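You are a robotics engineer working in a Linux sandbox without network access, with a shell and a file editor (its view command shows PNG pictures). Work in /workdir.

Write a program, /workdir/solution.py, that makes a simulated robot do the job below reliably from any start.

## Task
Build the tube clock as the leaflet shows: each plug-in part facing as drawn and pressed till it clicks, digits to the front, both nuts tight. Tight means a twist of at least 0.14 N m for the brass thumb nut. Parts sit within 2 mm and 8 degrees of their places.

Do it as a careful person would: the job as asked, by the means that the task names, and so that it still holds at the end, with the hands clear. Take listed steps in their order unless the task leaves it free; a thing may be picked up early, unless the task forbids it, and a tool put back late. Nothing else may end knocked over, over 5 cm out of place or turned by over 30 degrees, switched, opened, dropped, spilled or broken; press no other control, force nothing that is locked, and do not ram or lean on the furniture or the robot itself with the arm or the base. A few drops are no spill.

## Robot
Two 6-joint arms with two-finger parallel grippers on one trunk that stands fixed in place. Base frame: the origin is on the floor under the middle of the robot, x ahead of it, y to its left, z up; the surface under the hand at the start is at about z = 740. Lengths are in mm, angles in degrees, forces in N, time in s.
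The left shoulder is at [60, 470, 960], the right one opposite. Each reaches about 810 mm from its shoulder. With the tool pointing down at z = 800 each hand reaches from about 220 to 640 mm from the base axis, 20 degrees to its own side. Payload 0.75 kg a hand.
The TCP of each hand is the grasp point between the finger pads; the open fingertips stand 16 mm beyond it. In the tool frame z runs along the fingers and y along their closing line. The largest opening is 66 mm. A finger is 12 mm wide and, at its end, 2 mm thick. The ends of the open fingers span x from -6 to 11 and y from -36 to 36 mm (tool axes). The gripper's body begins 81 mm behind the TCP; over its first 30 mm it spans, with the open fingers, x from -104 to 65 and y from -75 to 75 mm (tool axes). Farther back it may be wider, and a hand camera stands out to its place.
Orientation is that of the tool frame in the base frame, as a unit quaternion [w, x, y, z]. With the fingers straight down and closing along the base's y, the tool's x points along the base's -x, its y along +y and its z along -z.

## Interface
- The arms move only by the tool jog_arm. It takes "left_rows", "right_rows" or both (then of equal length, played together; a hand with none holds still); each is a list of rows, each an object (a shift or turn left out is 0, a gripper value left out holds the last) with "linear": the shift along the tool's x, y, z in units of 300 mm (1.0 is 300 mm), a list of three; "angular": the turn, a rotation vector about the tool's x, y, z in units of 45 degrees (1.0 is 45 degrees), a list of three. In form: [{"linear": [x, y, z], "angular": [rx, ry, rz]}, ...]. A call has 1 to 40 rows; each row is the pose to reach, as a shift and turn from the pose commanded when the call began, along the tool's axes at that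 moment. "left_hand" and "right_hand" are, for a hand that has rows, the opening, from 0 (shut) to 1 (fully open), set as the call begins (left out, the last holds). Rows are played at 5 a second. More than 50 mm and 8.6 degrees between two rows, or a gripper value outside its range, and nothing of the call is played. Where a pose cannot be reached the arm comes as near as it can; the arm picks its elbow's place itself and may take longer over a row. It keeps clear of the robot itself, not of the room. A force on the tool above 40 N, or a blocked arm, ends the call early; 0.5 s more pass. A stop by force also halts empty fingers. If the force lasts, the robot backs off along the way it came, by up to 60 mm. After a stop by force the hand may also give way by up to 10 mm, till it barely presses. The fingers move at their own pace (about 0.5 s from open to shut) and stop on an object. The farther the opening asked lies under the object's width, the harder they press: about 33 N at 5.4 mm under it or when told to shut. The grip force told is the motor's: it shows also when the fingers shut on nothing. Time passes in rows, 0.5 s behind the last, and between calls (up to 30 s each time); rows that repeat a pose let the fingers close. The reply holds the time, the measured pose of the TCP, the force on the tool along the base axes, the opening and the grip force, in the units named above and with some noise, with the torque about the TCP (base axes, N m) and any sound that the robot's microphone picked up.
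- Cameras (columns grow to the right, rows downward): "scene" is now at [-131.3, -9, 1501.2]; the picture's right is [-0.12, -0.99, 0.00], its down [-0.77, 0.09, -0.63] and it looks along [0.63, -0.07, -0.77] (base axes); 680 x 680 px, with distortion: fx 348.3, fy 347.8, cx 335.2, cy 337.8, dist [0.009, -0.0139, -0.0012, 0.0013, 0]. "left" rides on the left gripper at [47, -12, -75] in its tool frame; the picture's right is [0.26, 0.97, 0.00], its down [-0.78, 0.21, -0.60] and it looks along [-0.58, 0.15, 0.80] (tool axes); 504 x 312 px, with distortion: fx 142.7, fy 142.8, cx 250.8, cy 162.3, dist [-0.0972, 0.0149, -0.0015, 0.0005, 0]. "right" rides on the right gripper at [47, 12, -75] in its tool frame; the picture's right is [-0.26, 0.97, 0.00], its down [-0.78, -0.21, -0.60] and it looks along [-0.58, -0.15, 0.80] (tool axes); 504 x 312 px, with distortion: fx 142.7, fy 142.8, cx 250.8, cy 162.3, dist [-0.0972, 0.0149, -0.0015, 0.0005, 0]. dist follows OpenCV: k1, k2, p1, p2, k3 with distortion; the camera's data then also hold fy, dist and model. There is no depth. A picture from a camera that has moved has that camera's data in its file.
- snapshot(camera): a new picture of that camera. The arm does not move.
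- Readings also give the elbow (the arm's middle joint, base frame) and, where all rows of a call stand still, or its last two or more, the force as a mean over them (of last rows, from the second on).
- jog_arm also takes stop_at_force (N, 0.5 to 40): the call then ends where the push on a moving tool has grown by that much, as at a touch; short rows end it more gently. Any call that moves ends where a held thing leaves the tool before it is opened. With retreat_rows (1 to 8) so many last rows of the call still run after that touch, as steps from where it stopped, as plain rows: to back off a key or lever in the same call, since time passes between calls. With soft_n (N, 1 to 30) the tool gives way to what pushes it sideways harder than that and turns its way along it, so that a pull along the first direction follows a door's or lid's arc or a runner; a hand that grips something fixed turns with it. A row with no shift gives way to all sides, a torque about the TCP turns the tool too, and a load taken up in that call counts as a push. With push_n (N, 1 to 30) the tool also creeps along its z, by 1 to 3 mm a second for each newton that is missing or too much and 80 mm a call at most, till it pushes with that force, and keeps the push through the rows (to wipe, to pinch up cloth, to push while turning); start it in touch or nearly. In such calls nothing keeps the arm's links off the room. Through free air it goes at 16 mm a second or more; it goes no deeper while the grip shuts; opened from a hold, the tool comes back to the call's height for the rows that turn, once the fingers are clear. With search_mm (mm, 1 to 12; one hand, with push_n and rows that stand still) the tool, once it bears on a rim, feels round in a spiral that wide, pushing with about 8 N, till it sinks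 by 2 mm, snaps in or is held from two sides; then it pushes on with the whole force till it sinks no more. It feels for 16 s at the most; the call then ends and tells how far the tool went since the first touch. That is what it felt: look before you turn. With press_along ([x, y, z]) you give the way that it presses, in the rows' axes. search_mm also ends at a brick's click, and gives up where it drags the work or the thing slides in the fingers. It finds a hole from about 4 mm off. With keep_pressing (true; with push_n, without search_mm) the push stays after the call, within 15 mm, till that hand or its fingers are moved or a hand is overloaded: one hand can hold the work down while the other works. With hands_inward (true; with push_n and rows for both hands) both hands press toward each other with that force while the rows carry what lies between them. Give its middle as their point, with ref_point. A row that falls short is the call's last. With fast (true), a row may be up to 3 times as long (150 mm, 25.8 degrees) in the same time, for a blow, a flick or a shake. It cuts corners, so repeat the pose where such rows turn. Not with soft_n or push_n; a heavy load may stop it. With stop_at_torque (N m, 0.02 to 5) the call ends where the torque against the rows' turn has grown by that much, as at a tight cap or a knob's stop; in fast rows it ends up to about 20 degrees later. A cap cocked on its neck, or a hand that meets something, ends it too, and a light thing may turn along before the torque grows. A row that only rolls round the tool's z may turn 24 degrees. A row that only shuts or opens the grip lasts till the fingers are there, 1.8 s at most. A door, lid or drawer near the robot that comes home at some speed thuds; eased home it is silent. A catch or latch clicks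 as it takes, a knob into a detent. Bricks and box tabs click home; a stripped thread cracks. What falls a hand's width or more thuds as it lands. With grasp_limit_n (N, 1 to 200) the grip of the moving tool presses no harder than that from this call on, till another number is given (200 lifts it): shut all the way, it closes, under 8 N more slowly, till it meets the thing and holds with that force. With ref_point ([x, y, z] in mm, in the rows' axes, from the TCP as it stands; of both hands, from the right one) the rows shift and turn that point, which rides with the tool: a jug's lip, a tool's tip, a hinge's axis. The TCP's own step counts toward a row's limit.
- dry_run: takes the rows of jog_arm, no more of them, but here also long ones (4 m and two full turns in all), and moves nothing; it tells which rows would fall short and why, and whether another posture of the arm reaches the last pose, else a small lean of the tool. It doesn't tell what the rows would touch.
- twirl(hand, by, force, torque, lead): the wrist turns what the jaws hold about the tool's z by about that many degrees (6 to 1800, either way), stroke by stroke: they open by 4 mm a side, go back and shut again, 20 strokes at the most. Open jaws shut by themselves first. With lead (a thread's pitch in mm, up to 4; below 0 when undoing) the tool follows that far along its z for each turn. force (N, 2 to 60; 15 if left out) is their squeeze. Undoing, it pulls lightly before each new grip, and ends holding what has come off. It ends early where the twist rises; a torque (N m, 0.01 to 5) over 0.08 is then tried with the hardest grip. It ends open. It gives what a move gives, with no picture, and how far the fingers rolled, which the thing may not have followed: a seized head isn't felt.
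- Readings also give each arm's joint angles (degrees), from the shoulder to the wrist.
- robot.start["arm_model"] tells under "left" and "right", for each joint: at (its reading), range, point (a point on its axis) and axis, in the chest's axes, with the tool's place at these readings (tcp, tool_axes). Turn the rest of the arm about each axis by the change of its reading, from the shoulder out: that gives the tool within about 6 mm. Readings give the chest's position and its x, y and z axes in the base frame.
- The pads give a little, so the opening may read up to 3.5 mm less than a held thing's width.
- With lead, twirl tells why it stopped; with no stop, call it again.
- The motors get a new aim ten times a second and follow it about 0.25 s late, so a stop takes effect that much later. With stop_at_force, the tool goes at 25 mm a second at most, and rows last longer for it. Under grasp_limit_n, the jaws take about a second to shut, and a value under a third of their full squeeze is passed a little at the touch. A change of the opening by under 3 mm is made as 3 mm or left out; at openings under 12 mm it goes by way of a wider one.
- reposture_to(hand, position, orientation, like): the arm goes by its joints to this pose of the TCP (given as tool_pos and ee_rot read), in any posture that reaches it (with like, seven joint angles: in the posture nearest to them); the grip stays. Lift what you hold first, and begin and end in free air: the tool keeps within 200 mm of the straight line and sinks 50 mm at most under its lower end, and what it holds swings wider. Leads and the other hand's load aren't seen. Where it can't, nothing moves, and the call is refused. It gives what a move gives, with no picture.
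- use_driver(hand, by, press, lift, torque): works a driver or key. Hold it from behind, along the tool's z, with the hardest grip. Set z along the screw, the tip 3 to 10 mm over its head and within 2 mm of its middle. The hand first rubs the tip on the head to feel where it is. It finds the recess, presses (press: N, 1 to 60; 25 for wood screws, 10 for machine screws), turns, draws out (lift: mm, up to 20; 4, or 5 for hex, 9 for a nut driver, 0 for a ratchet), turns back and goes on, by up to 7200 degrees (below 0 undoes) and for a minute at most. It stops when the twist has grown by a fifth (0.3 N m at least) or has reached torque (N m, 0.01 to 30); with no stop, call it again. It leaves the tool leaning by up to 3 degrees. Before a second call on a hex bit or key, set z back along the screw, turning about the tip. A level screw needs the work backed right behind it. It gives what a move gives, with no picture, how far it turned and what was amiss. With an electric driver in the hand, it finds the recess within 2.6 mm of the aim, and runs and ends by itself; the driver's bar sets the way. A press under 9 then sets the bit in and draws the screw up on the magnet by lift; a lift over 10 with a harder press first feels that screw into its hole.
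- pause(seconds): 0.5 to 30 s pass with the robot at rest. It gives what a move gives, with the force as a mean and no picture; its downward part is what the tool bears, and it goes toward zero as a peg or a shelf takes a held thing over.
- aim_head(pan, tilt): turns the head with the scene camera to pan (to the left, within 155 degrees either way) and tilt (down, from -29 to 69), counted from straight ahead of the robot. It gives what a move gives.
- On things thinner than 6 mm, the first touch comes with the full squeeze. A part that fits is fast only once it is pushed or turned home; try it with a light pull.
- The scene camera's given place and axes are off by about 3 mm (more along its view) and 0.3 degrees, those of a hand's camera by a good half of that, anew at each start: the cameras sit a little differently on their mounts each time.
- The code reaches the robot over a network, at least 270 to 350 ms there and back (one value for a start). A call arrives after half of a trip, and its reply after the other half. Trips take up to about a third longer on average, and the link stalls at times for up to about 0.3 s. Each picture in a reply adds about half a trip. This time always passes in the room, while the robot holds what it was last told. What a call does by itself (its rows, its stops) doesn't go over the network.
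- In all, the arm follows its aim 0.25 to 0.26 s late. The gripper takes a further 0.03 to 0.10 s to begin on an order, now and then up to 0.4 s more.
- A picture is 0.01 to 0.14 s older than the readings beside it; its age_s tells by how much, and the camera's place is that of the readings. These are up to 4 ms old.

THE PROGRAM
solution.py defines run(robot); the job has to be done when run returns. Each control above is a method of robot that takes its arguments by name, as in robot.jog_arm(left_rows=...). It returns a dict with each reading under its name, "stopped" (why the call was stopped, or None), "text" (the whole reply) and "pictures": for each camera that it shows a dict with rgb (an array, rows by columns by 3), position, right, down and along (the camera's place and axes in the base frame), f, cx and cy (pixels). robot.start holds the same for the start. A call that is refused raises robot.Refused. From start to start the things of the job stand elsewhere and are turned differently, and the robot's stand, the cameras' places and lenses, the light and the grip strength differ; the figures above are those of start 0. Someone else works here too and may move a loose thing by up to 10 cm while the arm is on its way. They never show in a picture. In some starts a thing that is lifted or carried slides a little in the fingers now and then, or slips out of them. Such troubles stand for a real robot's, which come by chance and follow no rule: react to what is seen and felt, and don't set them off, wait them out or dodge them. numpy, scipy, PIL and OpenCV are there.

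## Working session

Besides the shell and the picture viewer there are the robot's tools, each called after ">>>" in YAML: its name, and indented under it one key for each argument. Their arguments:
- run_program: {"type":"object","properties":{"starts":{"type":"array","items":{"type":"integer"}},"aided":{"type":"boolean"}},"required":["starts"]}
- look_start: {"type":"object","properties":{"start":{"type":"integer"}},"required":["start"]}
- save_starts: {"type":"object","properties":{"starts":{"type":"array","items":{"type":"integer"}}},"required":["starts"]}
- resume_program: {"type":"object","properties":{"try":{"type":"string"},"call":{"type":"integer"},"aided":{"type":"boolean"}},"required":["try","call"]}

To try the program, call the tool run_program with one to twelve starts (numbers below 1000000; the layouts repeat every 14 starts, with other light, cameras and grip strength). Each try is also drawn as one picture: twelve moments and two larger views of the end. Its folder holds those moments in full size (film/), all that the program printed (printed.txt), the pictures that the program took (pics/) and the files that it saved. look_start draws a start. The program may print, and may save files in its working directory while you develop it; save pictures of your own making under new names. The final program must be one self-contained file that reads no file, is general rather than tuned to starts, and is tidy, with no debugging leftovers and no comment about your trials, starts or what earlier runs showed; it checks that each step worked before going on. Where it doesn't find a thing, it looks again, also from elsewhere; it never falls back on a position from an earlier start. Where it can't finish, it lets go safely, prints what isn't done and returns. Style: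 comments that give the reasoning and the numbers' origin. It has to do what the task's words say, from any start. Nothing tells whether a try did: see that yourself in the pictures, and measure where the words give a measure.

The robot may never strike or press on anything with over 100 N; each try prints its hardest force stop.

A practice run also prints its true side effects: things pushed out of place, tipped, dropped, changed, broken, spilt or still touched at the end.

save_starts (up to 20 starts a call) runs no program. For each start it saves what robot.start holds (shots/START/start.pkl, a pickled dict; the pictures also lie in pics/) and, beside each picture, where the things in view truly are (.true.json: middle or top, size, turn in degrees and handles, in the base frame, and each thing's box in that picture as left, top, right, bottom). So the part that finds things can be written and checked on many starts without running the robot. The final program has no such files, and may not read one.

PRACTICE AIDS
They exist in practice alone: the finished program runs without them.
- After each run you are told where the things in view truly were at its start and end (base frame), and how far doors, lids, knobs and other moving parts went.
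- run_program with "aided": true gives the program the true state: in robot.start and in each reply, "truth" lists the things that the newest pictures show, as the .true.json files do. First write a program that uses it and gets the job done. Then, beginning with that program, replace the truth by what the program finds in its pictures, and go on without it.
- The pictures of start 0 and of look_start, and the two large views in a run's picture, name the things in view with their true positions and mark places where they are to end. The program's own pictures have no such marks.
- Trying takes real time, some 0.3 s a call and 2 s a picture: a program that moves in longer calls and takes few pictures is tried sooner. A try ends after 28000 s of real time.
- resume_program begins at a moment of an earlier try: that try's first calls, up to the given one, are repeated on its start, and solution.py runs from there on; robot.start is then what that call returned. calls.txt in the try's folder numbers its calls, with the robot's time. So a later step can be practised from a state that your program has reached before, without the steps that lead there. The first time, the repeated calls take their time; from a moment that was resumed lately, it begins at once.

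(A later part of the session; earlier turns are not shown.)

```bash
cd /workdir && sed -n 1,520p solution.py
```

```text
"""Builds the tube clock as its leaflet shows.

The order is the leaflet's: chip, red module, blue module, buzzer, two sleeves, cover plate, two nuts, six tubes.

The parts have about half a millimetre of play, while the arms' readings are some millimetres and degrees off.  So:

* The head camera finds the things by laying their models over its picture.
* Each arm is calibrated on the clock's base, which is then set where both arms reach all of it.
* Before a part goes in, the hand's camera measures it and the base in one picture, so that the arm's errors cancel.
* The part is let down lightly, a little aside each time, till it sinks in, and is pressed till the click is heard.
* A nut is run down by strokes of the wrist, and tightened to a torque stop while the other hand holds the clock.

Each step is checked by sight, feel or sound.  One that fails raises Trouble: then the hands are cleared, the bench is
surveyed anew, a fallen part is stood up again, and the work goes on with what is left.

Lengths are in mm, angles in degrees, forces in N and torques in N m.
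"""

import cv2
import numpy as np
from scipy.ndimage import map_coordinates
from scipy.optimize import least_squares
from scipy.spatial.distance import cdist
from scipy.spatial.transform import Rotation


class Trouble(Exception):
    """A step went wrong in a way that another try may mend."""


# ----------------------------------------------------------------------------
# Poses.  A pose, or frame, is a 4 x 4 matrix; a step is a shift followed by a
# rotation vector, six numbers in all.
# ----------------------------------------------------------------------------

X, Y, Z = np.eye(3)


def turn(vector):
    """The 3 x 3 matrix of a rotation vector."""
    return cv2.Rodrigues(np.radians(np.asarray(vector, float)))[0]


def turn_of(matrix):
    """The rotation vector of a rotation matrix or a pose."""
    return Rotation.from_matrix(matrix[:3, :3]).as_rotvec(degrees=True)


def pose(place=(0, 0, 0), axes=None):
    out = np.eye(4)
    out[:3, 3] = place
    if axes is not None:
        out[:3, :3] = axes[:3, :3]
    return out


def level(x, y, z, yaw=0.0):
    """The pose of a thing that stands upright."""
    return pose((x, y, z), turn(Z * yaw))


def inv(frame):
    return pose(-frame[:3, :3].T @ frame[:3, 3], frame[:3, :3].T)


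def carry(frame, points):
    """Points given in a frame, as seen from outside of it."""
    return np.asarray(points, float) @ frame[:3, :3].T + frame[:3, 3]


def shifted(frame, by):
    return pose(frame[:3, 3] + by, frame)


def nudged(frame, step):
    """A frame shifted by step[:3] and turned about its origin by step[3:]."""
    return pose(frame[:3, 3] + step[:3], turn(step[3:]) @ frame[:3, :3])


def gap(frame, other):
    """The step that takes other to frame."""
    return np.r_[frame[:3, 3] - other[:3, 3], turn_of(frame[:3, :3] @ other[:3, :3].T)]


def yaw_of(frame):
    return np.degrees(np.arctan2(frame[1, 0] - frame[0, 1], frame[0, 0] + frame[1, 1]))


def tilt_of(frame):
    return np.degrees(np.arccos(np.clip(frame[2, 2], -1, 1)))


def upright(frame, height):
    """The same place and yaw, without the tilt and at that height."""
    return level(frame[0, 3], frame[1, 3], height, yaw_of(frame))


def apart(frame, other):
    """The distance between two poses as seen from above."""
    return norm(frame[:2, 3] - other[:2, 3])


def wrap(angle, period=360.0):
    return (angle + period / 2) % period - period / 2


def norm(vector):
    return float(np.linalg.norm(vector))


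def heading_vector(heading):
    return turn(Z * heading)[:, 0]


def heading_of(vector):
    return float(np.degrees(np.arctan2(vector[1], vector[0])))


# ----------------------------------------------------------------------------
# Seeing.  A thing is measured by drawing its model as the camera would see it
# and moving the model until drawing and picture agree.
# ----------------------------------------------------------------------------

# Four rays a pixel, on a turned grid so that edges fall in quarter-pixel steps.
SUB_PIXELS = np.array([(-1, -3), (3, -1), (1, 3), (-3, 1)]) / 8.0
# The depth of a ray that meets nothing.
FAR = np.float32(1e6)
# Sheen and shadow are taken to change over six times the width of an edge, too slowly to pass for one.
SHEEN = 6


def blur(image, sigma):
    if sigma <= 0:
        return image
    return cv2.GaussianBlur(image, (0, 0), sigma, borderType=cv2.BORDER_REPLICATE).reshape(image.shape)


def grow(mask, pixels):
    disc = cv2.getStructuringElement(cv2.MORPH_ELLIPSE, (2 * pixels + 1, 2 * pixels + 1))
    return cv2.dilate(mask.astype(np.uint8), disc) > 0


class Lens:
    """A camera's pixels and their rays, with OpenCV's distortion model."""

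    def __init__(self, picture):
        self.height, self.width = picture["rgb"].shape[:2]
        self.focus = np.array([picture["f"], picture.get("fy", picture["f"])])
        self.middle = np.array([picture["cx"], picture["cy"]])
        self.dist = np.array(picture.get("dist", np.zeros(5)), float)
        grid = np.stack(np.meshgrid(np.arange(self.width), np.arange(self.height)), -1)
        rays = self.rays(grid)[..., :2]
        by_row, by_column = np.gradient(rays, axis=(0, 1))
        slope = np.stack([by_column, by_row], -1)
        self.flat = rays.astype(np.float32)
        self.sub = np.stack([rays + slope @ offset for offset in SUB_PIXELS]).astype(np.float32)
        self.stretch = np.linalg.inv(slope).astype(np.float32)
        # An edge's softness in pixels; find_blur measures it for the hands' cameras.
        self.blur = 0.8
        # The distortion polynomial folds back far outside the picture, so points are kept within this radius.
        self.widest = 1.3 * np.linalg.norm(rays, axis=-1).max()

    def bend(self, flat):
        k1, k2, p1, p2, k3 = self.dist
        x, y = flat[..., 0], flat[..., 1]
        r2 = x * x + y * y
        scale = 1 + r2 * (k1 + r2 * (k2 + r2 * k3))
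        return np.stack([x * scale + 2 * p1 * x * y + p2 * (r2 + 2 * x * x),
                         y * scale + 2 * p2 * x * y + p1 * (r2 + 2 * y * y)], -1)

    def rays(self, pixels):
        """The pixels' rays at depth 1, by undoing the distortion step by step."""
        wanted = (np.asarray(pixels, float) - self.middle) / self.focus
        flat = wanted.copy()
        for _ in range(25):
            flat -= 0.8 * (self.bend(flat) - wanted)
        return np.concatenate([flat, np.ones_like(flat[..., :1])], -1)

    def pixels(self, points):
        """Where points in the camera's frame fall; those behind it land outside the picture."""
        flat = points[..., :2] / np.maximum(points[..., 2:], 1e-3)
        flat = flat / np.maximum(np.linalg.norm(flat, axis=-1, keepdims=True) / self.widest, 1)
        return self.bend(flat) * self.focus + self.middle

    def window(self, points, margin):
        """The part of the picture that holds these points, as left, top, right, bottom."""
        at = self.pixels(points)
        size = (self.width, self.height)
        return (*np.clip(np.floor(at.min(0) - margin), 0, size).astype(int),
                *np.clip(np.ceil(at.max(0) + margin + 1), 0, size).astype(int))


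class Solid:
    """A prism along the z of its frame, from low to high.

    Its outline and its holes are (x, y, radius) or (x, y, half length, half width).  top, side and inner name its
    paints; faces with the same name share one colour.
    """

    def __init__(self, outline, low, high, top, side=None, holes=(), inner=None, frame=np.eye(4)):
        self.outline, self.low, self.high, self.holes, self.frame = outline, low, high, holes, frame
        self.top, self.side = top, side or top
        self.inner = inner or self.side
        x, y, a, b = *outline[:3], outline[-1]
        # Its corners only serve to bound it in a picture; those of an octagon round a circle lie 1.083 radii out.
        if len(outline) == 3:
            rim = [(1.083 * np.cos(t), 1.083 * np.sin(t)) for t in np.arange(8) * np.pi / 4]
        else:
            rim = [(i, j) for i in (-1, -0.5, 0, 0.5, 1) for j in (-1, 1)]
        self.corners = carry(frame, [(x + a * i, y + b * j, z) for i, j in rim for z in (low, high)])

    def placed(self, frame):
        return Solid(self.outline, self.low, self.high, self.top, self.side, self.holes, self.inner, frame @ self.frame)

    def moved(self, *by):
        return self.placed(pose(by))


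def crossing(shape, eye, dx, dy):
    """Where rays enter and leave an upright outline, and whether they do so through its ends."""
    ex, ey = np.float32(eye[0] - shape[0]), np.float32(eye[1] - shape[1])
    if len(shape) == 3:
        square = dx * dx + dy * dy
        middle = -(ex * dx + ey * dy) / square
        rest = np.float32(shape[2] ** 2) * square - (ex * dy - ey * dx) ** 2
        half = np.sqrt(np.maximum(rest, 0)) / square
        return np.where(rest > 0, middle - half, FAR), middle + half, False, False
    mid_x, mid_y = -ex / dx, -ey / dy
    half_x, half_y = np.float32(shape[2]) / np.abs(dx), np.float32(shape[3]) / np.abs(dy)
    in_x, in_y, out_x, out_y = mid_x - half_x, mid_y - half_y, mid_x + half_x, mid_y + half_y
    return np.maximum(in_x, in_y), np.minimum(out_x, out_y), in_x > in_y, out_x < out_y


def draw(solids, seen, lens, window):
    """Casts rays at solids whose pose in the camera's frame is seen.

    Gives each ray's face number (0: none) and depth, and the faces as (paint, kind).
    """
    left, top, right, bottom = window
    flat = lens.sub[:, top:bottom, left:right]
    depth = np.full(flat.shape[:3], FAR, np.float32)
    label = np.zeros(flat.shape[:3], np.int32)
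    faces = {None: 0}

    def face(paint, kind):
        return faces.setdefault((paint, kind), len(faces))

    def wall(paint, kinds, ends):
        if ends is False:
            return face(paint, "top" if "top" in kinds else kinds[1])
        return np.where(ends, face(paint, kinds[0]), face(paint, kinds[1]))

    for solid in solids:
        a, b, c, d = lens.window(carry(seen, solid.corners), 2)
        part = np.s_[:, max(b - top, 0):max(d - top, 0), max(a - left, 0):max(c - left, 0)]
        if not flat[part].size:
            continue
        back = inv(seen @ solid.frame)
        eye = back[:3, 3]
        dx, dy, dz = (flat[part][..., 0] * x + flat[part][..., 1] * y + z
                      for x, y, z in back[:3, :3].astype(np.float32))
        for ray in (dx, dy, dz):
            ray[np.abs(ray) < 1e-6] = 1e-6
        kinds = ["top" if abs(up) > 0.5 else kind for up, kind in zip(solid.frame[2], ("end", "side", "lid"))]
        upper, lower = np.float32(solid.high - eye[2]) / dz, np.float32(solid.low - eye[2]) / dz
        lid, floor = np.minimum(upper, lower), np.maximum(upper, lower)
        enter, leave, ends, _ = crossing(solid.outline, eye, dx, dy)
        hit = np.maximum(lid, enter)
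        what = np.where(lid >= enter, face(solid.top, kinds[2]), wall(solid.side, kinds[:2], ends))
        for hole in solid.holes:
            enter, beyond, _, ends = crossing(hole, eye, dx, dy)
            inside = (enter < hit) & (hit < beyond)
            hit = np.where(inside, beyond, hit)
            what = np.where(inside, wall(solid.inner, ("inner end", "inner"), ends), what)
        nearer = (hit > 0) & (hit <= np.minimum(floor, leave)) & (hit < depth[part])
        np.copyto(depth[part], hit, where=nearer)
        np.copyto(label[part], what, where=nearer)
    return label, depth, list(faces)[1:]


def corners_of(solids):
    return np.concatenate([solid.corners for solid in solids])


def nominal(faces):
    """The faces' colours under even light; walls get a good half of what tops get."""
    return np.array([np.multiply(PAINTS[paint], 1.0 if kind == "top" else 0.55) for paint, kind in faces],
                    np.float32).reshape(-1, 3)


class Shot:
    """A picture, the pose of its camera and the pixels that show something else than the work."""

    def __init__(self, rgb, lens, camera, hidden=None):
        self.image = np.asarray(rgb, np.float32)
        self.lens, self.camera = lens, camera
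        self.hidden = np.zeros(self.image.shape[:2], bool) if hidden is None else hidden
        self.kept = {}

    def pixels(self, points):
        return self.lens.pixels(carry(inv(self.camera), points))

    def on_level(self, pixels, height):
        """The points at that height that show in these pixels."""
        rays = self.lens.rays(pixels) @ self.camera[:3, :3].T
        return self.camera[:3, 3] + rays * (height - self.camera[2, 3]) / rays[..., 2:]

    def cover(self, solids, frame, margin=2):
        """The pixels that solids at this pose would fill."""
        seen = inv(self.camera) @ frame
        left, top, right, bottom = window = self.lens.window(carry(seen, corners_of(solids)), 2)
        mask = np.zeros_like(self.hidden)
        mask[top:bottom, left:right] = draw(solids, seen, self.lens, window)[0].any(0)
        return grow(mask, margin)

    def without(self, mask):
        return Shot(self.image, self.lens, self.camera, self.hidden | mask)

    def usual_colour(self, window):
        left, top, right, bottom = window
        return np.median(self.image[top:bottom:2, left:right:2].reshape(-1, 3), 0)

    def detail(self, soft):
        """The picture without its slow changes, and the square of that."""
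        if soft not in self.kept:
            free = (~self.hidden).astype(np.float32)
            image = Match.spread(self.image, free, soft + 0.1)
            image = (image - Match.spread(image, free, 4 + soft)) * free[..., None]
            self.kept[soft] = image, (image ** 2).sum(-1)
        return self.kept[soft]

    def contrast(self, size, soft):
        """The free pixels, the table with things of that size wiped off it, what was wiped off, and their products."""
        width = 2 * int(1.6 * 2 ** np.ceil(np.log2(max(size, 8)))) + 1
        if (width, soft) not in self.kept:
            free = (~self.hidden).astype(np.float32)
            filled = np.where(self.hidden[..., None], Match.spread(self.image, free, width / 6, True), self.image)
            ground = cv2.medianBlur(np.clip(filled, 0, 255).astype(np.uint8), width) * free[..., None]
            rest = Match.spread(self.image, free, soft) * free[..., None] - ground
            self.kept[width, soft] = free, ground, rest, [(a * b).sum(-1) for a, b in (
                (rest, rest), (rest, ground), (ground, ground))]
        return self.kept[width, soft]


class Match:
    """A model at one pose, laid over a picture that is softened by soft pixels.

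    shown is the share of the model that nothing hides.  score is 1 where drawing and picture agree in every edge;
    a right pose gets 0.7 to 0.95, and a wrong one seldom over 0.5.
    """

    def __init__(self, shot, solids, frame, soft=0.0, window=None, stiff=3.0):
        self.frame, self.shot = frame, shot
        self.seen = inv(shot.camera) @ frame
        self.window = window or shot.lens.window(carry(self.seen, corners_of(solids)), 5 + 2.5 * soft)
        left, top, right, bottom = self.window
        self.part = np.s_[top:bottom, left:right]
        self.score = self.shown = self.area = 0.0
        if min(right - left, bottom - top) < 6:
            return
        label, self.depth, self.faces = draw(solids, self.seen, shot.lens, self.window)
        size, count = label.shape[1:], len(self.faces) + 1
        slots = np.arange(size[0] * size[1]).reshape(size) * count
        shares = np.bincount((slots + label).ravel(), minlength=slots.size * count).astype(np.float32)
        self.sigma = float(np.hypot(shot.lens.blur, soft))
        self.shares = shares = blur(shares.reshape(*size, count) / len(SUB_PIXELS), self.sigma)
        free = (~shot.hidden[self.part]).astype(np.float32)
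        self.body = 1 - shares[..., 0]
        self.area = float((self.body * free).sum())
        if self.area < 8:
            return
        self.shown = self.area / float(self.body.sum())
        self.image = self.spread(shot.image[self.part], free, soft)
        # What lies behind the thing is taken to go on from around it.
        around = free * (self.body < 0.04)
        self.ground = self.spread(self.image, around, 1.5 + soft, always=True)
        self.weight = free * (blur(self.body, 1.0 + 0.5 * soft) > 0.02)
        self.paint(stiff)

    @staticmethod
    def spread(image, known, sigma, always=False):
        """A blur that draws on the known pixels alone; with always it fills the whole window."""
        if sigma <= 0:
            return image
        stack = np.dstack([image * known[..., None], known])
        sums = blur(stack, sigma)
        if always:
            sums += 0.01 * blur(stack, 2.5 * sigma) + 1e-4 * stack.mean((0, 1))
        return sums[..., :3] / np.maximum(sums[..., 3:], 1e-9)

    def paint(self, stiff):
        """Light differs from face to face, so each gets the colour that fits best; stiff pixels' worth
        of its nominal colour keeps the small ones sensible."""
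        used = self.weight > 0
        shares = self.shares[used][:, 1:]
        rest = (self.image - self.shares[..., :1] * self.ground)[used]
        expected = nominal(self.faces)
        plain = shares @ expected
        self.gain = (plain * rest).sum() / max((plain * plain).sum(), 1e-6)
        self.colours = np.linalg.solve(shares.T @ shares + stiff * np.eye(len(expected)),
                                       shares.T @ rest + stiff * self.gain * expected).astype(np.float32)
        self.own = self.shares[..., 1:] @ self.colours
        # Sheen and shadow change the colours slowly across a face.
        lit = (self.image - self.shares[..., :1] * self.ground) * self.own * self.weight[..., None]
        sums = blur(np.dstack([lit, self.own ** 2 * self.weight[..., None]]), SHEEN * self.sigma)
        self.own *= (sums[..., :3] + 20) / (sums[..., 3:] + 20)
        self.drawn = self.own + self.shares[..., :1] * self.ground
        self.error = self.edges(self.image - self.drawn)
        # The score is the share of the picture's edges that the drawing explains.
        left_over = (self.error ** 2).sum(-1)[used].sum()
        self.score = 1 - float(left_over / max((self.edges(self.image) ** 2).sum(-1)[used].sum(), 1e-6))

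    def edges(self, image):
        """Takes out slow changes, such as shadows and sheen."""
        known = self.weight[..., None]
        sigma = 2.5 * self.sigma
        return (image - blur(image * known, sigma) / np.maximum(blur(known, sigma), 1e-4)) * known

    def equations(self):
        """The normal equations for a step of the pose (mm and degrees, in the camera's outer frame)."""
        lens, camera = self.shot.lens, self.shot.camera
        reach = int(2 * self.sigma + 1.5)
        depth = self.depth.min(0)
        nearby = cv2.erode(depth, np.ones((2 * reach + 1, 2 * reach + 1), np.uint8))
        depth = np.where(depth < FAR, cv2.erode(depth, np.ones((3, 3), np.uint8)), nearby)
        used = (self.weight > 0) & (depth < FAR)
        slopes = []
        for axis in (1, 0):
            slope = np.gradient(self.own, axis=axis) - self.ground * np.gradient(self.body, axis=axis)[..., None]
            slopes.append(self.edges(slope)[used])
        flat, depth = lens.flat[self.part][used], depth[used]
        across = np.zeros((len(flat), 2, 3), np.float32)
        across[:, 0, 0] = across[:, 1, 1] = 1
        across[:, :, 2] = -flat
        per_mm = (lens.stretch[self.part][used] @ across / depth[:, None, None]) @ camera[:3, :3].T
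        arms = carry(camera, np.c_[flat, np.ones(len(flat))] * depth[:, None]) - self.frame[:3, 3]
        flow = np.concatenate([per_mm, np.radians(np.cross(arms[:, None], per_mm))], -1)
        rows = -np.stack(slopes, -1) @ flow
        error = self.error[used]
        # Errors well above the usual ones come from things that the model lacks, and count less.
        size = blur((self.error ** 2).sum(-1), 1.0)[used] / 3
        usual = max(float(np.median(size)), 2.0)
        # The blur spreads each error over 4 pi sigma^2 pixels, which together count as one measurement.
        weight = 1 / (usual + 0.25 * size) / (4 * np.pi * self.sigma ** 2)
        weighted = (rows * weight[:, None, None]).reshape(-1, 6)
        return weighted.T @ rows.reshape(-1, 6), weighted.T @ error.ravel()


def score_of(match):
    return match.score


def first_of(entry):
    return entry[0]


def model_error(solids, frame, camera):
    """The covariance that a pose has at the least, as a model's edges are only right to some 0.3 mm.

    That much of its size goes into its distance and its turn in the picture, and more into its slant.
    """
    corners = carry(frame, corners_of(solids))
    middle = (corners.min(0) + corners.max(0)) / 2
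    share = 0.3 / np.sqrt(((corners - middle) ** 2).sum(1).mean())
    sight = middle - camera[:3, 3]
    along = sight / norm(sight)
    across = np.linalg.svd(along[None])[2][1:]
    modes = [np.r_[sight, 0, 0, 0]] + [np.r_[np.cross(axis, frame[:3, 3] - middle), np.degrees(axis)]
                                       for axis in (along, *2 * across)]
    return share ** 2 * np.transpose(modes) @ np.array(modes)


def fit(shot, solids, frame, doubt, softs=(2.0, 0.7, 0.0), prior=None, rounds=4, judged=1.2):
    """Moves solids from frame to where the picture shows them.

    doubt tells by how many mm and degrees the prior pose may be off.  The picture is softened by each of softs in
    turn, as a soft edge is caught from farther off.  The answer is a Match with the pose's information matrix as
    sure.  It is scored in a picture so soft that lettering does not count.
    """
    prior = frame if prior is None else prior
    pull = np.diag(1 / np.square(np.asarray(doubt, float)))
    sure, floor = pull, model_error(solids, frame, shot.camera)
    for soft in softs:
        for _ in range(rounds):
            # Far from the answer, free colours would soak up the misfit that has to move the model.
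            match = Match(shot, solids, frame, soft, stiff=3 + 100 * soft ** 2)
            if not match.shown:
                break
            information, urge = match.equations()
            trust = np.linalg.inv(np.eye(6) + information @ floor)
            sure = pull + trust @ information
            step = np.linalg.solve(sure, trust @ urge - pull @ gap(frame, prior))
            before, after = (shot.pixels(carry(at, solids[0].corners)) for at in (frame, nudged(frame, step)))
            moved = np.median(np.linalg.norm(after - before, axis=-1))
            # The slopes hold for about an edge's width, so no step goes farther.
            frame = nudged(frame, step * min(1, (1.5 + 1.5 * soft) / max(moved, 1e-6)))
            if moved < 0.06 + 0.1 * soft:
                break
    match = Match(shot, solids, frame, judged)
    match.sure = sure
    return match


# ----------------------------------------------------------------------------
# The kit.  Its sizes and colours are as the hands' cameras show them from near
# by.  Each model has its origin under the middle of the thing's foot, and lies
# as the leaflet draws it on a base whose digits face along -y.
# ----------------------------------------------------------------------------

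# Colours (RGB) under a light in which the table has TABLE_GREY on the mean.
PAINTS = {
    "walnut": (105, 72, 55), "walnut rim": (105, 72, 55), "beech": (215, 180, 130), "bore": (120, 90, 55),
    "board": (58, 82, 62), "pads": (85, 100, 62), "ring": (235, 230, 220), "ring wall": (150, 160, 150),
    "lead": (220, 215, 205), "black": (38, 38, 40), "grey": (60, 60, 62), "white": (235, 235, 235),
    "red": (165, 55, 45), "blue": (50, 80, 165), "navy": (30, 35, 80), "yellow": (235, 200, 50),
    "silver": (205, 205, 205), "brass": (185, 145, 50), "gold": (205, 165, 70), "copper": (190, 105, 55),
    "legs": (110, 110, 110), "print": (90, 90, 90), "hole": (15, 15, 15), "shade": (45, 38, 28),
    "glass": (150, 125, 95), "smoke": (125, 120, 125), "mica": (200, 190, 175), "disc": (130, 125, 115),
    "stripe": (230, 220, 200), "screen": (50, 48, 52),
}
```

```bash
cd /workdir && sed -n 520,965p solution.py
```

```text
}
TABLE_GREY = 145.0

# The table's height, from the robot's description.
TABLE = 740.0
# How far a thing that stands on the table may be from its height and from upright (mm and degrees).
ON_TABLE = (0.5, 0.1, 0.1)

# The base: the heights of its board, sockets, rings and studs, and where they are on it.
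BOARD, SOCKET_RIM, RING_TOP, STUD_TOP = 16.7, 20.2, 24.0, 52.2
RING_Y, ROW_Y, STUD_X, STUD_Y = -14.0, 17.05, 98.0, 4.0
RINGS = (-74.0, -48.0, -13.0, 13.0, 48.0, 74.0)
BLOCK = [Solid((0, 0, 109.5, 34.55), 1.9, 13.8, "walnut rim", "walnut"),
         Solid((0, 0, 108.6, 33.65), 13.8, 14.4, "walnut", "walnut rim"),
         Solid((0, 0, 105, 30.8), 14.4, BOARD, "board")]
RING = [Solid((0, 0, 11.95), RING_TOP - 0.3, RING_TOP, "ring", holes=[(0, 0, 10.1)]),
        Solid((0, 0, 11.95), BOARD, RING_TOP - 0.3, "ring", "ring wall", [(0, 0, 10.1)], "ring"),
        Solid((0, 0, 10.2), BOARD, 22.5, "lead", "ring wall", [(0, 0, 8.5)]),
        Solid((0, 0, 5.8), BOARD, BOARD + 0.1, "pads", holes=[(0, 0, 4.2)])]
SOCKETS = [Solid((x, ROW_Y, *np.add(inside, 1.6)), BOARD, SOCKET_RIM, paint, holes=[(x, ROW_Y, *inside)])
           for x, inside, paint in ((-55, (18.65, 8.45), "black"), (-2, (15.7, 9.65), "red"),
                                    (40, (10.7, 9.65), "blue"), (70, (6.75,), "black"))]
# The marks in the sockets show which way round the chip and the two modules go.
MARKS = [Solid(mark, BOARD, BOARD + 0.1, paint) for mark, paint in (
    ((-69, ROW_Y, 2.8), "white"), ((-8.9, ROW_Y, 6.2, 6.2), "yellow"), ((37.6, ROW_Y, 6.2), "silver"))]
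STUDS = [Solid((side * STUD_X, STUD_Y, 2.1), low, high, paint)
         for side in (1, -1) for low, high, paint in ((BOARD, 43, "brass"), (43, STUD_TOP, "gold"))]
BASE = BLOCK + [solid.moved(x, RING_Y, 0) for x in RINGS for solid in RING] + SOCKETS + MARKS + STUDS
# A sketch has only what shows from afar, and is quicker to draw.
BASE_SKETCH = BLOCK + [RING[0].moved(x, RING_Y, 0) for x in RINGS] + MARKS

CHIP = [Solid((0, 0, 18, 6.7), 1.7, 7.9, "black"), Solid((0, 0, 18, 7.85), 0.2, 5.2, "legs", holes=[(0, 0, 30, 6.65)]),
        Solid((-14.8, 0, 2.55), 7.9, 8, "white"), Solid((3.15, 0, 11.9, 2.3), 7.9, 8, "print")]
RED = [Solid((0, 0, 15, 9), 0, 5, "black"), Solid((0, 0, 15, 9), 5, 6.9, "red"),
       Solid((-7.25, 0, 6.3, 6.45), 6.9, 14.6, "yellow"), Solid((8.1, 0, 4.4), 6.9, 15.7, "navy"),
       Solid((8.1, 0, 3.85), 15.7, 15.8, "silver")]
BLUE = [Solid((0, 0, 10, 9), 0, 5.2, "black"), Solid((0, 0, 10, 9), 5.2, 7, "blue"),
        Solid((-2.55, 0, 6.3), 7, 10.9, "silver"), Solid((7.4, 0, 1.85, 4.8), 7, 9.3, "grey")]
BUZZER = [Solid((0, 0, 6), 0, 11.9, "black"), Solid((0, 0, 5.5), 11.9, 12, "white")]
SLEEVE = [Solid((0, 0, 7), 0, 19, "grey", "black", [(0, 0, 3.1)], "hole"), Solid((0, 0, 3.2), 0, 3, "hole")]
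NUT = [Solid((0, 0, 10.4), 3.5, 12.3, "brass"), Solid((0, 0, 7), 0.1, 3.5, "brass"),
       Solid((0, 0, 2.6), 12.3, 12.4, "hole"), Solid((0, 0, 3.3), 0, 0.1, "hole")]
PLATE = [Solid((0, 0, 108, 29), 0, 2.8, "gold", holes=[(x, RING_Y, 10.5) for x in RINGS]
               + [(side * STUD_X, STUD_Y, 2.55) for side in (1, -1)])]
# On its rest the plate's holes are dark with its shadow, but for the outer ones, which show the rest's bars.
RESTING_PLATE = PLATE + [Solid((0, 0, 104, 26), -1, -0.1, "shade")] + [
    Solid((side * 74, RING_Y, 6, 12), -1, 0, "beech") for side in (1, -1)]

# A tube is drawn without its clear glass, and without the lower 11 mm that the rack hides.  The stripe on its foot
# and the digit's two loops before the screen mark its front.
TUBE = [Solid((0, 0, 8.9), 11, 19.1, "glass", "black"), Solid((0, -8.9, 1.35, 0.2), 11, 18.7, "stripe"),
        Solid((0, 0, 7.7), 23.5, 24.1, "disc"), Solid((0, 2.4, 6.35, 0.4), 25.7, 53.4, "screen"),
        Solid((0, 33.8, 5.05), 1.5, 2.3, "copper", holes=[(0, 33.8, 4.55)], frame=pose(axes=turn(X * 90))),
        Solid((0, 44.5, 4.0), 1.5, 2.3, "copper", holes=[(0, 44.5, 3.5)], frame=pose(axes=turn(X * 90))),
        Solid((0, 0, 7.6), 54.2, 54.8, "mica")]
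LOOSE_TUBE = [Solid((0, 0, 8.9), 0, 11, "black")] + TUBE
GLASS = Solid((0, 0, 9.5), 20, 66, "glass")
# These two are the same all round, for a tube that may be turned any way: one standing and one on its side.
TUBE_SKETCH = [TUBE[0], Solid((0, 0, 5), 24, 54, "screen"), TUBE[-1]]
ROLLED_TUBE = [Solid((0, 0, 8.9), 0, 19.1, "black"), Solid((0, 0, 7.5), 19.1, 25, "smoke"),
               Solid((0, 0, 5.5), 25, 55, "legs")]

HOLES = [(x, y) for y in (-26, 26) for x in (-46, 0, 46)]
RACK_FLOOR, RACK_TOP = 5.0, 16.0
RACK = [Solid((0, 0, 68, 46), RACK_FLOOR, RACK_TOP, "beech", holes=[(x, y, 9.5) for x, y in HOLES], inner="bore"),
        Solid((0, 0, 68, 46), 0, RACK_FLOOR, "bore", "beech")]
FULL_RACK = RACK + [solid.moved(x, y, RACK_FLOOR) for x, y in HOLES for solid in TUBE_SKETCH]


class Kind:
    """A kind of thing.  size is (half length, half width, height) or (radius, height).

    It looks the same after a turn by period and lies rest above the table.  It is sought at turns step apart, which
    is as much as moves its corners by about 5 mm, or 10 mm for a large thing.  A fallen kind names the part that it is.
    """

    def __init__(self, name, solids, size, step=360, period=360, rest=0.0, sketch=None, part=None):
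        self.name, self.solids, self.size, self.rest = name, solids, size, rest
        self.part, self.fallen = part or name, part is not None
        self.turns, self.sketch = np.arange(0, period, step), sketch or solids
        self.large, self.round = size[0] > 30, step == 360
        # The points of its foot that must meet their places, and the model of what shows of it in a hand or rack.
        self.feet = np.array([(side * STUD_X, STUD_Y, 0) for side in (1, -1)] if self.large else [(0, 0, 0)])
        self.visible = TUBE if name == "tube" else solids
        # The merit that a close view of it has at the least; a nut's shiny rim fits its model less well.
        self.merit = 0.35 if name == "fallen nut" else 0.55

    def toppled(self, roll, spin=0):
        """The part rolled over about x, as a kind of its own.  On its side, its top points along -y."""
        axes = turn(X * roll) @ turn(Z * spin)
        length, width, height = np.abs(axes) @ (self.size[0], self.size[-2], self.size[-1] / 2)
        solids = [solid.placed(pose(Z * height, axes) @ pose(-Z * self.size[-1] / 2)) for solid in self.solids]
        if roll == 180:
            return Kind("upturned " + self.name, solids, self.size, 360 / len(self.turns), part=self.name)
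        return Kind("fallen " + self.name, solids, (length, width, 2 * height), 20, part=self.name)


KINDS = {kind.name: kind for kind in (
    Kind("base", BASE, (110, 35, 17), 6, sketch=BASE_SKETCH), Kind("rack", FULL_RACK, (68, 46, 17), 10, 180),
    Kind("plate", PLATE, (108, 29, 3), 6, rest=12.0, sketch=RESTING_PLATE),
    Kind("chip", CHIP, (18, 8, 8), 18), Kind("red module", RED, (15, 9, 16), 20),
    Kind("blue module", BLUE, (10, 9, 11), 30), Kind("buzzer", BUZZER, (6, 12)), Kind("sleeve", SLEEVE, (7, 19)),
    Kind("nut", NUT, (10.5, 13)), Kind("tube", LOOSE_TUBE, (9.5, 67), 15))}
# The ways in which each small part can come to rest.  A sleeve is the same at both ends.
LIES = {name: [KINDS[name]] + [KINDS[name].toppled(*lie) for lie in lies] for name, lies in (
    ("chip", [(180,), (90, 0), (90, 180)]), ("red module", [(180,), (90, 0), (90, 180), (90, 90), (90, 270)]),
    ("blue module", [(180,), (90, 0), (90, 180), (90, 90), (90, 270)]), ("buzzer", [(180,), (90,)]),
    ("sleeve", [(90,)]), ("nut", [(180,), (90,)]))}
LYING_TUBE = Kind("tube", ROLLED_TUBE, KINDS["tube"].size).toppled(90)
LIES["tube"] = [KINDS["tube"], LYING_TUBE]

# Heights above the table by touch, which differ a little from what shows: of a seated part's foot, of the sockets'
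# rims and of the studs' tops; of the plate's two faces; of a nut that is down and of one where its thread begins.
SEATED, RIM, STUD = 18.0, 21.0, 49.0
PLATE_SEAT, PLATE_TOP, NUT_SEAT, NUT_LOOSE = 36.5, 39.5, 39.6, 44.3
# The leaflet's steps in their order: what goes on, and its places on the base.
STEPS = [("chip", [(-55, ROW_Y, SEATED)]), ("red module", [(-2, ROW_Y, SEATED)]),
         ("blue module", [(40, ROW_Y, SEATED)]), ("buzzer", [(70, ROW_Y, SEATED)]),
         ("sleeve", [(side * STUD_X, STUD_Y, SEATED) for side in (-1, 1)]), ("plate", [(0, -0.4, PLATE_SEAT)]),
         ("nut", [(side * STUD_X, STUD_Y, NUT_SEAT) for side in (-1, 1)]),
         ("tube", [(x, RING_Y, SEATED) for x in RINGS])]
PLUGS = [name for name, _ in STEPS[:4]]


# ----------------------------------------------------------------------------
# Searching.  A fit needs a start within a few pixels; these find one, by sliding
# a drawing of the model over the picture.
# ----------------------------------------------------------------------------


def stencil(shot, solids, frame, soft):
    """The model as this picture would show it under even light: its window, its cover and its colours."""
    seen = inv(shot.camera) @ frame
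    left, top, right, bottom = window = shot.lens.window(carry(seen, corners_of(solids)), 5)
    if min(right - left, bottom - top) < 6:
        return window, np.zeros((1, 1), np.float32), None
    label, _, faces = draw(solids, seen, shot.lens, window)
    colours = np.vstack([np.zeros((1, 3), np.float32), nominal(faces)])[label].mean(0)
    return window, (label > 0).mean(0, dtype=np.float32), blur(colours, np.hypot(soft, shot.lens.blur))


def sums(image, window, reach, weights):
    """The sum of the picture times the weights, for each shift of the window by up to reach rows and columns."""
    rows, columns = np.broadcast_to(np.ceil(reach).astype(int), 2)
    left, top, right, bottom = np.add(window, (-columns, -rows, columns, rows))
    height, width = image.shape[:2]
    part = cv2.copyMakeBorder(image[max(top, 0):bottom, max(left, 0):right], max(-top, 0), max(bottom - height, 0),
                              max(-left, 0), max(right - width, 0), cv2.BORDER_CONSTANT)
    return cv2.matchTemplate(part, weights.astype(np.float32), cv2.TM_CCORR)


def best_shift(shot, frame, window, body, scores):
    """The best score, and the pose moved on its own level to where that was."""
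    row, column = np.subtract(np.unravel_index(scores.argmax(), scores.shape), np.floor_divide(scores.shape, 2))
    rows, columns = np.nonzero(body)
    middle = np.array([window[0] + columns.mean(), window[1] + rows.mean()])
    before, after = shot.on_level([middle, middle + (column, row)], frame[2, 3] + 8)
    return float(scores.max()), shifted(frame, after - before)


def slide(shot, solids, frame, reach, soft=1.0):
    """Finds a thing by the pattern within its outline, up to reach pixels from frame."""
    window, body, colours = stencil(shot, solids, frame, soft)
    if body.sum() < 8:
        return 0.0, frame
    drawn = colours + (1 - blur(body, np.hypot(soft, shot.lens.blur)))[..., None] * shot.usual_colour(window)
    drawn = (drawn - Match.spread(drawn, body, 4 + soft)) * body[..., None]
    image, energy = shot.detail(soft)
    # The score is the correlation; the 20 is about the grain's variance, and keeps blank places from scoring.
    scale = np.sqrt((sums(energy, window, reach, body) + 20 * body.sum()) * (drawn ** 2).sum() + 1e-6)
    return best_shift(shot, frame, window, body, sums(image, window, reach, drawn) / scale)


def spot(shot, solids, frame, reach, soft=0.6):
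    """Finds a small thing by how it stands out from the table, up to reach pixels from frame.

    The score is the share of the contrast there that the model explains in its own colours.
    """
    window, body, colours = stencil(shot, solids, frame, soft)
    if body.sum() < 4:
        return 0.0, frame
    body = blur(body, np.hypot(soft, shot.lens.blur))
    near = np.minimum(8 * blur(body, 2.0), 1)
    free, ground, contrast, products = shot.contrast(np.sqrt(body.sum()), soft)

    def total(image, weights):
        return sums(image, window, reach, weights)

    # With the picture as ground * (1 - body) + gain * colours, all terms of the squared error are sums.
    energy = total(products[0], near)
    bare = energy + 2 * total(products[1], body) + total(products[2], body ** 2)
    overlap = total(contrast, colours) + total(ground, colours * body[..., None])
    own = total(free, (colours ** 2).sum(-1)) + 1e-3
    light = total(ground, np.dstack([near / 3] * 3)) / (total(free, near) + 1e-3) / TABLE_GREY
    # The model may be up to 40 % brighter or darker than the table round it suggests.
    gain = np.clip(overlap / own, 0.7 * light, 1.4 * light)
    error = bare - 2 * gain * overlap + gain ** 2 * own
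    return best_shift(shot, frame, window, body > 0.1, (energy - error) / (energy + 40 * near.sum()))


def from_above(shot, middle, span, grain):
    """A part of the table as a camera in the same place would show it looking straight down, grain mm to the pixel."""
    eye, corner = shot.camera[:3, 3], middle[:2] + span
    size = np.ceil(2 * np.asarray(span) / grain).astype(int)
    lens = Lens({"rgb": np.empty(size), "f": (eye[2] - TABLE) / grain,
                 "cx": (corner[1] - eye[1]) / grain, "cy": (corner[0] - eye[0]) / grain})
    camera = pose(eye, np.array([-Y, -X, -Z]).T)
    at = shot.pixels(carry(camera, np.dstack([lens.flat, np.ones(size)]))).astype(np.float32)
    hidden = cv2.remap(shot.hidden.astype(np.uint8), at, None, cv2.INTER_NEAREST, borderValue=1) > 0
    return Shot(cv2.remap(blur(shot.image, 0.7), at, None, cv2.INTER_LINEAR), lens, camera, hidden)


def standing_out(shot, middle):
    """By how many grey levels each spot of a small part's size differs from the table round it."""
    size = 18 * shot.lens.focus[0] / norm(middle - shot.camera[:3, 3])
    return blur(np.linalg.norm(shot.contrast(size, 0.6)[2], axis=-1), size / 4)


def specks(shot, middle, span, fixtures=None):
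    """Places on the table within span of middle where something small stands out, the plainest first.

    The parts stand out by 45 grey levels or more, and the table's grain by under 25.  fixtures is a picture of what
    stood out before and is no part.
    """
    strength = standing_out(shot, middle)
    rows, columns = np.nonzero((strength == cv2.dilate(strength, np.ones((5, 5)))) & (strength > 26))
    places, strength = shot.on_level(np.c_[columns, rows], TABLE + 6), strength[rows, columns]
    good = (carry(inv(shot.camera), places)[:, 2] > 0) & (np.abs(places - middle)[:, :2] < span).all(1)
    if fixtures is not None:
        good &= map_coordinates(fixtures.image, fixtures.pixels(places).T[::-1], order=1) < 0.6 * strength
    return places[good][np.argsort(-strength[good])] - Z * 6


def distinct(found, kind, count):
    """The best few of a list of (score, pose) that are not the same find twice."""
    best = []
    for score, frame in sorted(found, key=first_of, reverse=True):
        if len(best) < count and all(apart(frame, other) > max(14, kind.size[-2])
                                     or (kind.large and frame[:2, 0] @ other[:2, 0] < 0) for _, other in best):
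            best.append((score, frame))
    return best


def search_large(shot, kind, sketch, middle, span):
    """The likeliest poses of a large thing within span (x and y) of middle, at any turn, as (score, pose)."""
    # The head camera has about 3.5 mm to the pixel on the table; 120 mm more hold half of the longest thing.
    above, found = from_above(shot, middle, np.add(span, 120), 3.5), []
    # Tall things lean away from the camera, so the model is drawn anew for each 320 mm of the table's width.
    strips = int(span[1] / 160) + 1
    for y in middle[1] + span[1] * ((2 * np.arange(strips) + 1) / strips - 1):
        reach = np.array([span[0], span[1] / strips]) / 3.5
        found += [slide(above, sketch, level(middle[0], y, TABLE + kind.rest, yaw), reach) for yaw in kind.turns]
    return distinct(found, kind, 3)


def search_small(shot, kind, places):
    """The likeliest poses of a small thing within 10 mm of these places, at any turn, as (score, pose)."""
    found = []
    for place in places:
        reach = 10 * shot.lens.focus[0] / norm(place - shot.camera[:3, 3])
        found += [spot(shot, kind.solids, level(*place, yaw), reach) for yaw in kind.turns]
    return distinct(found, kind, 6)


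def merit(match, solids):
    """How well a small thing fits: the mean of its scores with free colours and with its own.

    It is 0 where the thing is mostly hidden, or far too bright or too dark for the light.
    """
    plain = Match(match.shot, solids, match.frame, 1.2, stiff=1e5)
    if min(match.shown, plain.shown) < 0.3:
        return 0.0
    light = match.shot.usual_colour((0, 0, None, match.shot.lens.height * 2 // 3)).mean() / TABLE_GREY
    own = (plain.shares[..., 1:] @ nominal(plain.faces)).mean(-1).sum() / plain.body.sum()
    # Sheen adds up to 70 grey levels, also to what is black.
    return (match.score + plain.score) / 2 if 0.3 < plain.gain / light < 1.6 + 70 / own else 0.0


def recognise(shot, kind, frame, span, turns, known=True):
    """The best (merit, pose) of a small thing seen from near by, within span of frame and about at one of these turns.

    Near-square parts fit fairly well a quarter turn round, so each quarter is tried in full.  Sheen can make a dark
    part stand out less than the hand's shadow does, so a known pose is also tried as it is and by its pattern.
    """
    scale, quarters = shot.lens.focus[0] / norm(frame[:3, 3] - shot.camera[:3, 3]), {}
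    for yaw in turns:
        found = spot(shot, kind.solids, frame @ level(0, 0, 0, yaw), span * scale)
        quarters.setdefault(round(yaw / 90) % 4, []).append(found)
    starts = [max(quarter, key=first_of)[1] for quarter in quarters.values()]
    if known:
        patterns = [slide(shot, kind.solids, frame @ level(0, 0, 0, 90 * quarter), 8 * scale) for quarter in quarters]
        starts += [frame] + [found for _, found in sorted(patterns, key=first_of)[-2:]]
    doubt = (4, 4, *ON_TABLE, 0.01 if kind.round else 10)
    matches = [fit(shot, kind.solids, start, doubt, (2, 1, 0)) for start in starts]
    return max(((merit(match, kind.solids), upright(match.frame, frame[2, 3])) for match in matches), key=first_of)


def tube_likeness(shot, feet, ways):
    """How much a picture shows of tubes that begin at feet and point along ways, from 0 to 1.

    Glass fits no model from all sides.  But a tube's foot is half as bright as all that is round it, and its glass
    differs by a third from what lies to both sides.  Each is sampled 3 mm within and 3 mm beyond its outline.
    """
    aside = np.cross(ways, feet - shot.camera[:3, 3])
    aside /= np.linalg.norm(aside, axis=1, keepdims=True)
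    along, across = np.meshgrid([-5, 4, 9, 15, 24, 32, 40, 48], [-12, -6.5, 6.5, 12], indexing="ij")
    near_side = feet + 6 * np.cross(ways, aside)
    at = shot.pixels(near_side + np.multiply.outer(along, ways) + np.multiply.outer(across, aside))
    picture = np.where(shot.hidden[..., None], np.nan, np.log(blur(shot.image, 0.7) + 20))
    colours = np.stack([map_coordinates(picture[..., k], at.T[::-1], order=1, cval=np.nan).T for k in range(3)])
    inside, step = colours[:, :, 1:3].mean((0, 2)), colours[:, :, ::3] - colours[:, :, 1:3]
    foot = inside[1:4].mean(0)
    darker = np.array([step[:, 1:4].mean((0, 1)).min(0), inside[0] - foot, inside[4:].mean(0) - foot]) / np.log(2)
    glass = np.linalg.norm(step[:, 4:], axis=0).min(1) / 0.3
    # What is hidden counts as much as clutter does.
    return (0.3, 0.1, 0.2, 0.1, 0.1, 0.1, 0.1) @ np.nan_to_num(np.clip(np.vstack([darker, glass]), -1, 1), nan=0.3)


def find_tube(shots, places, ways):
    """The score, middle and direction of the tube on which the pictures agree best.

    Its foot is sought on the darkest of the places; the middle of a foot is 9.5 mm up, standing or lying.
    """
    finds = []
    for shot in shots:
        light = np.where(shot.hidden, 255, blur(shot.image.mean(2), 1))
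        darkest = np.argsort(map_coordinates(light, shot.pixels(places + 9.5 * Z).T[::-1], order=1, cval=255))[:500]
        axes = np.tile(ways, (len(darkest), 1))
        feet = np.repeat(places[darkest], len(ways), 0) + 9.5 * (Z - axes)
        scores = tube_likeness(shot, feet, axes)
        finds.append(np.c_[scores, feet + 33.5 * axes, axes][np.argsort(-scores)[:600]])
    # Two views of one tube are within 8 mm and 20 degrees of each other.
    offers = np.vstack(finds)
    alike = (cdist(offers[:, 1:4], offers[:, 1:4]) < 8) & (offers[:, 4:] @ offers[:, 4:].T > 0.94)
    backing = np.where(alike, offers[:, 0], 0.3).reshape(len(offers), len(shots), -1).max(2).mean(1)
    near = offers[alike[np.argmax(backing + 0.1 * offers[:, 0])]]
    mean = np.average(near, 0, np.maximum(near[:, 0] - near[:, 0].max() + 0.12, 0))
    return backing.max(), mean[1:4], mean[4:]


def same_place(before, after, inside):
    """Whether the pattern that a picture has in the inside pixels lies within a pixel of there in a later one."""
    rows, columns = np.nonzero(inside)
    if len(rows) < 10:
        return False
    left, top, right, bottom = window = columns.min(), rows.min(), columns.max() + 1, rows.max() + 1
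    first, second = (blur(np.log(image + 25), 0.6) - blur(np.log(image + 25), 2.6) for image in (before, after))
    weights = inside[top:bottom, left:right]
    pattern = (first[top:bottom, left:right] - first[inside].mean(0)) * weights[..., None]
    scale = np.sqrt(sums((second ** 2).sum(-1), window, 3, weights) * (pattern ** 2).sum() + 1e-6)
    scores = cv2.resize(sums(second, window, 3, pattern) / scale, None, fx=9, fy=9, interpolation=cv2.INTER_CUBIC)
    shift = np.subtract(np.unravel_index(scores.argmax(), scores.shape), np.floor_divide(scores.shape, 2)) / 9
    return scores.max() > 0.3 and norm(shift) < 0.9


def stripe_angle(shot, frame):
    """How far round a mounted tube's foot its stripe lies from the front of frame; None where no stripe stands out.

    The foot shows from 5 mm up, where its ring ends, to where the plate's edge hides it, 15.4 mm before its axis.
    """
    eye, plate = (inv(frame) @ shot.camera)[:3, 3], PLATE_SEAT - SEATED
    angles = wrap(heading_of(eye) + 90) / 2 + np.arange(-50, 50.1, 0.5)
    x, y = 8.9 * np.sin(np.radians(angles)), -8.9 * np.cos(np.radians(angles))
    top = plate + (eye[2] - plate) * (y + 15.4) / (eye[1] + 15.4)
    bands = [np.c_[x, y, (top + 5) / 2 + up] for up in (-0.5, 0, 0.5, 1)]
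    at = shot.pixels(carry(frame, bands)).transpose(2, 0, 1)[::-1]
    if map_coordinates(shot.hidden, at, order=0).any():
        return None
    # The plate's gold has little blue in it.  The stripe is 17 degrees wide, so each place is compared with those
    # 18 degrees to either side.
    row = blur(map_coordinates(shot.image[..., 2], at).mean(0)[None], 6)[0]
    rise = row[36:-36] - (row[:-72] + row[72:]) / 2
    plain = rise[rise.argmax()] > 6 and row[36 + rise.argmax()] > max(row[rise.argmax()], row[72 + rise.argmax()]) + 3
    return float(angles[36 + rise.argmax()]) if plain else None


# ----------------------------------------------------------------------------
# The fingers, as a hand's own camera sees them.
# ----------------------------------------------------------------------------

# The largest opening, from the robot's description.
WIDEST = 66.0
# The corners of a finger's three convex pieces, and its two straight edges with the side of each on which the
# picture is free.  They are in the tool's frame, with y counted from the pad's face.
FINGER = [np.array(points, float) for points in (
    [(0, 0, 17), (9, 0.4, 18), (9.1, 2.5, 16), (16.4, 18, -20), (13, 3, -26), (22, 25, -44),
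     (20, 5.5, -69), (-25, 35, -55), (-28, 8.5, -71)],
    [(20, 11.5, -33), (24, 8, -42), (22, 9, -56), (14, 33, -33), (26, 33, -44), (22.5, 28, -56),
     (-20, 10, -60), (-18, 34, -71)],
    [(-2, 30, -52), (17, 29, -52), (14, 12, -85), (14, 34, -87), (-30, 12, -85), (-30, 45, -85),
     (-27, 10, -55)])]
FINGER_EDGES = [(np.array([(-3.2, 0.84, 10), (-14.0, 3.78, -20)]), (-1, 0)),
                (np.array([(9.94, 4.24, 12), (13.97, 12.92, -8)]), (0, -1))]


def finger_points(points, opening, sign):
    return (points + (0, opening / 2, 0)) * (1, sign, 1)


def finger_mask(lens, mount, opening):
    """The pixels of a hand's picture that its own fingers and body fill."""
    mask = np.zeros((lens.height, lens.width), np.uint8)
    steps = np.linspace(0, 1, 6, endpoint=False)[:, None]
    for piece in FINGER:
        for sign in (1, -1):
            points = carry(inv(mount), finger_points(piece, opening, sign))
            points[:, 2] = np.maximum(points[:, 2], 2)
            flat = (points[:, :2] / points[:, 2:]).astype(np.float32)
            hull = points[cv2.convexHull(flat, returnPoints=False)[:, 0]][:, None]
            rim = (hull * (1 - steps) + np.roll(hull, -1, 0) * steps).reshape(-1, 3)
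            cv2.fillPoly(mask, [np.round(lens.pixels(rim) * 8).astype(np.int32)], 1, shift=3)
    # The gripper's body fills the picture's lowest seventh.
    mask[int(0.86 * lens.height):] = 1
    return grow(mask, 2)


def find_mount(lens, grey, mount):
    """Shifts a camera's mount until the open fingers' straight edges fall where the picture shows them.

    The given mount is up to 2 mm off, more than the parts' play.  grey is the brightest that each pixel has been, in
    which the black fingers stand out against any ground.
    """
    grey, given = blur(grey, 0.7), mount
    for reach in (7, 4, 2.5):
        steps, rows, misses = np.arange(-reach, reach, 0.1), [np.eye(3) * 0.2], [0.2 * gap(given, mount)[:3]]
        for (tip, root), outside in FINGER_EDGES:
            for sign in (1, -1):
                points = finger_points(np.linspace(tip, root, 14), WIDEST, sign)
                at, *others = (lens.pixels(carry(inv(shifted(mount, by)), points)) for by in (0 * X, X, Y, Z))
                across = (at[-1] - at[0])[::-1] * (1, -1) / norm(at[-1] - at[0])
                across *= np.sign(across @ (np.multiply(outside, (sign, 1))))
                spots = at[:, None] + steps[:, None] * across
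                beyond, before = (map_coordinates(grey, (spots + k * across).T[::-1]).T for k in (0.7, -0.7))
                rise = beyond - before
                found = (rise.max(1) > 8) & (rise.argmax(1) % (len(steps) - 1) > 0)
                if found.sum() > 5:
                    for half in np.array_split(np.flatnonzero(found), 2):
                        rows.append([[(other - at)[half].mean(0) @ across for other in others]])
                        misses.append([np.median(steps[rise.argmax(1)[half]])])
        mount = shifted(mount, np.linalg.lstsq(np.vstack(rows), np.concatenate(misses), rcond=None)[0])
    return mount


# ----------------------------------------------------------------------------
# The arms.
# ----------------------------------------------------------------------------
```

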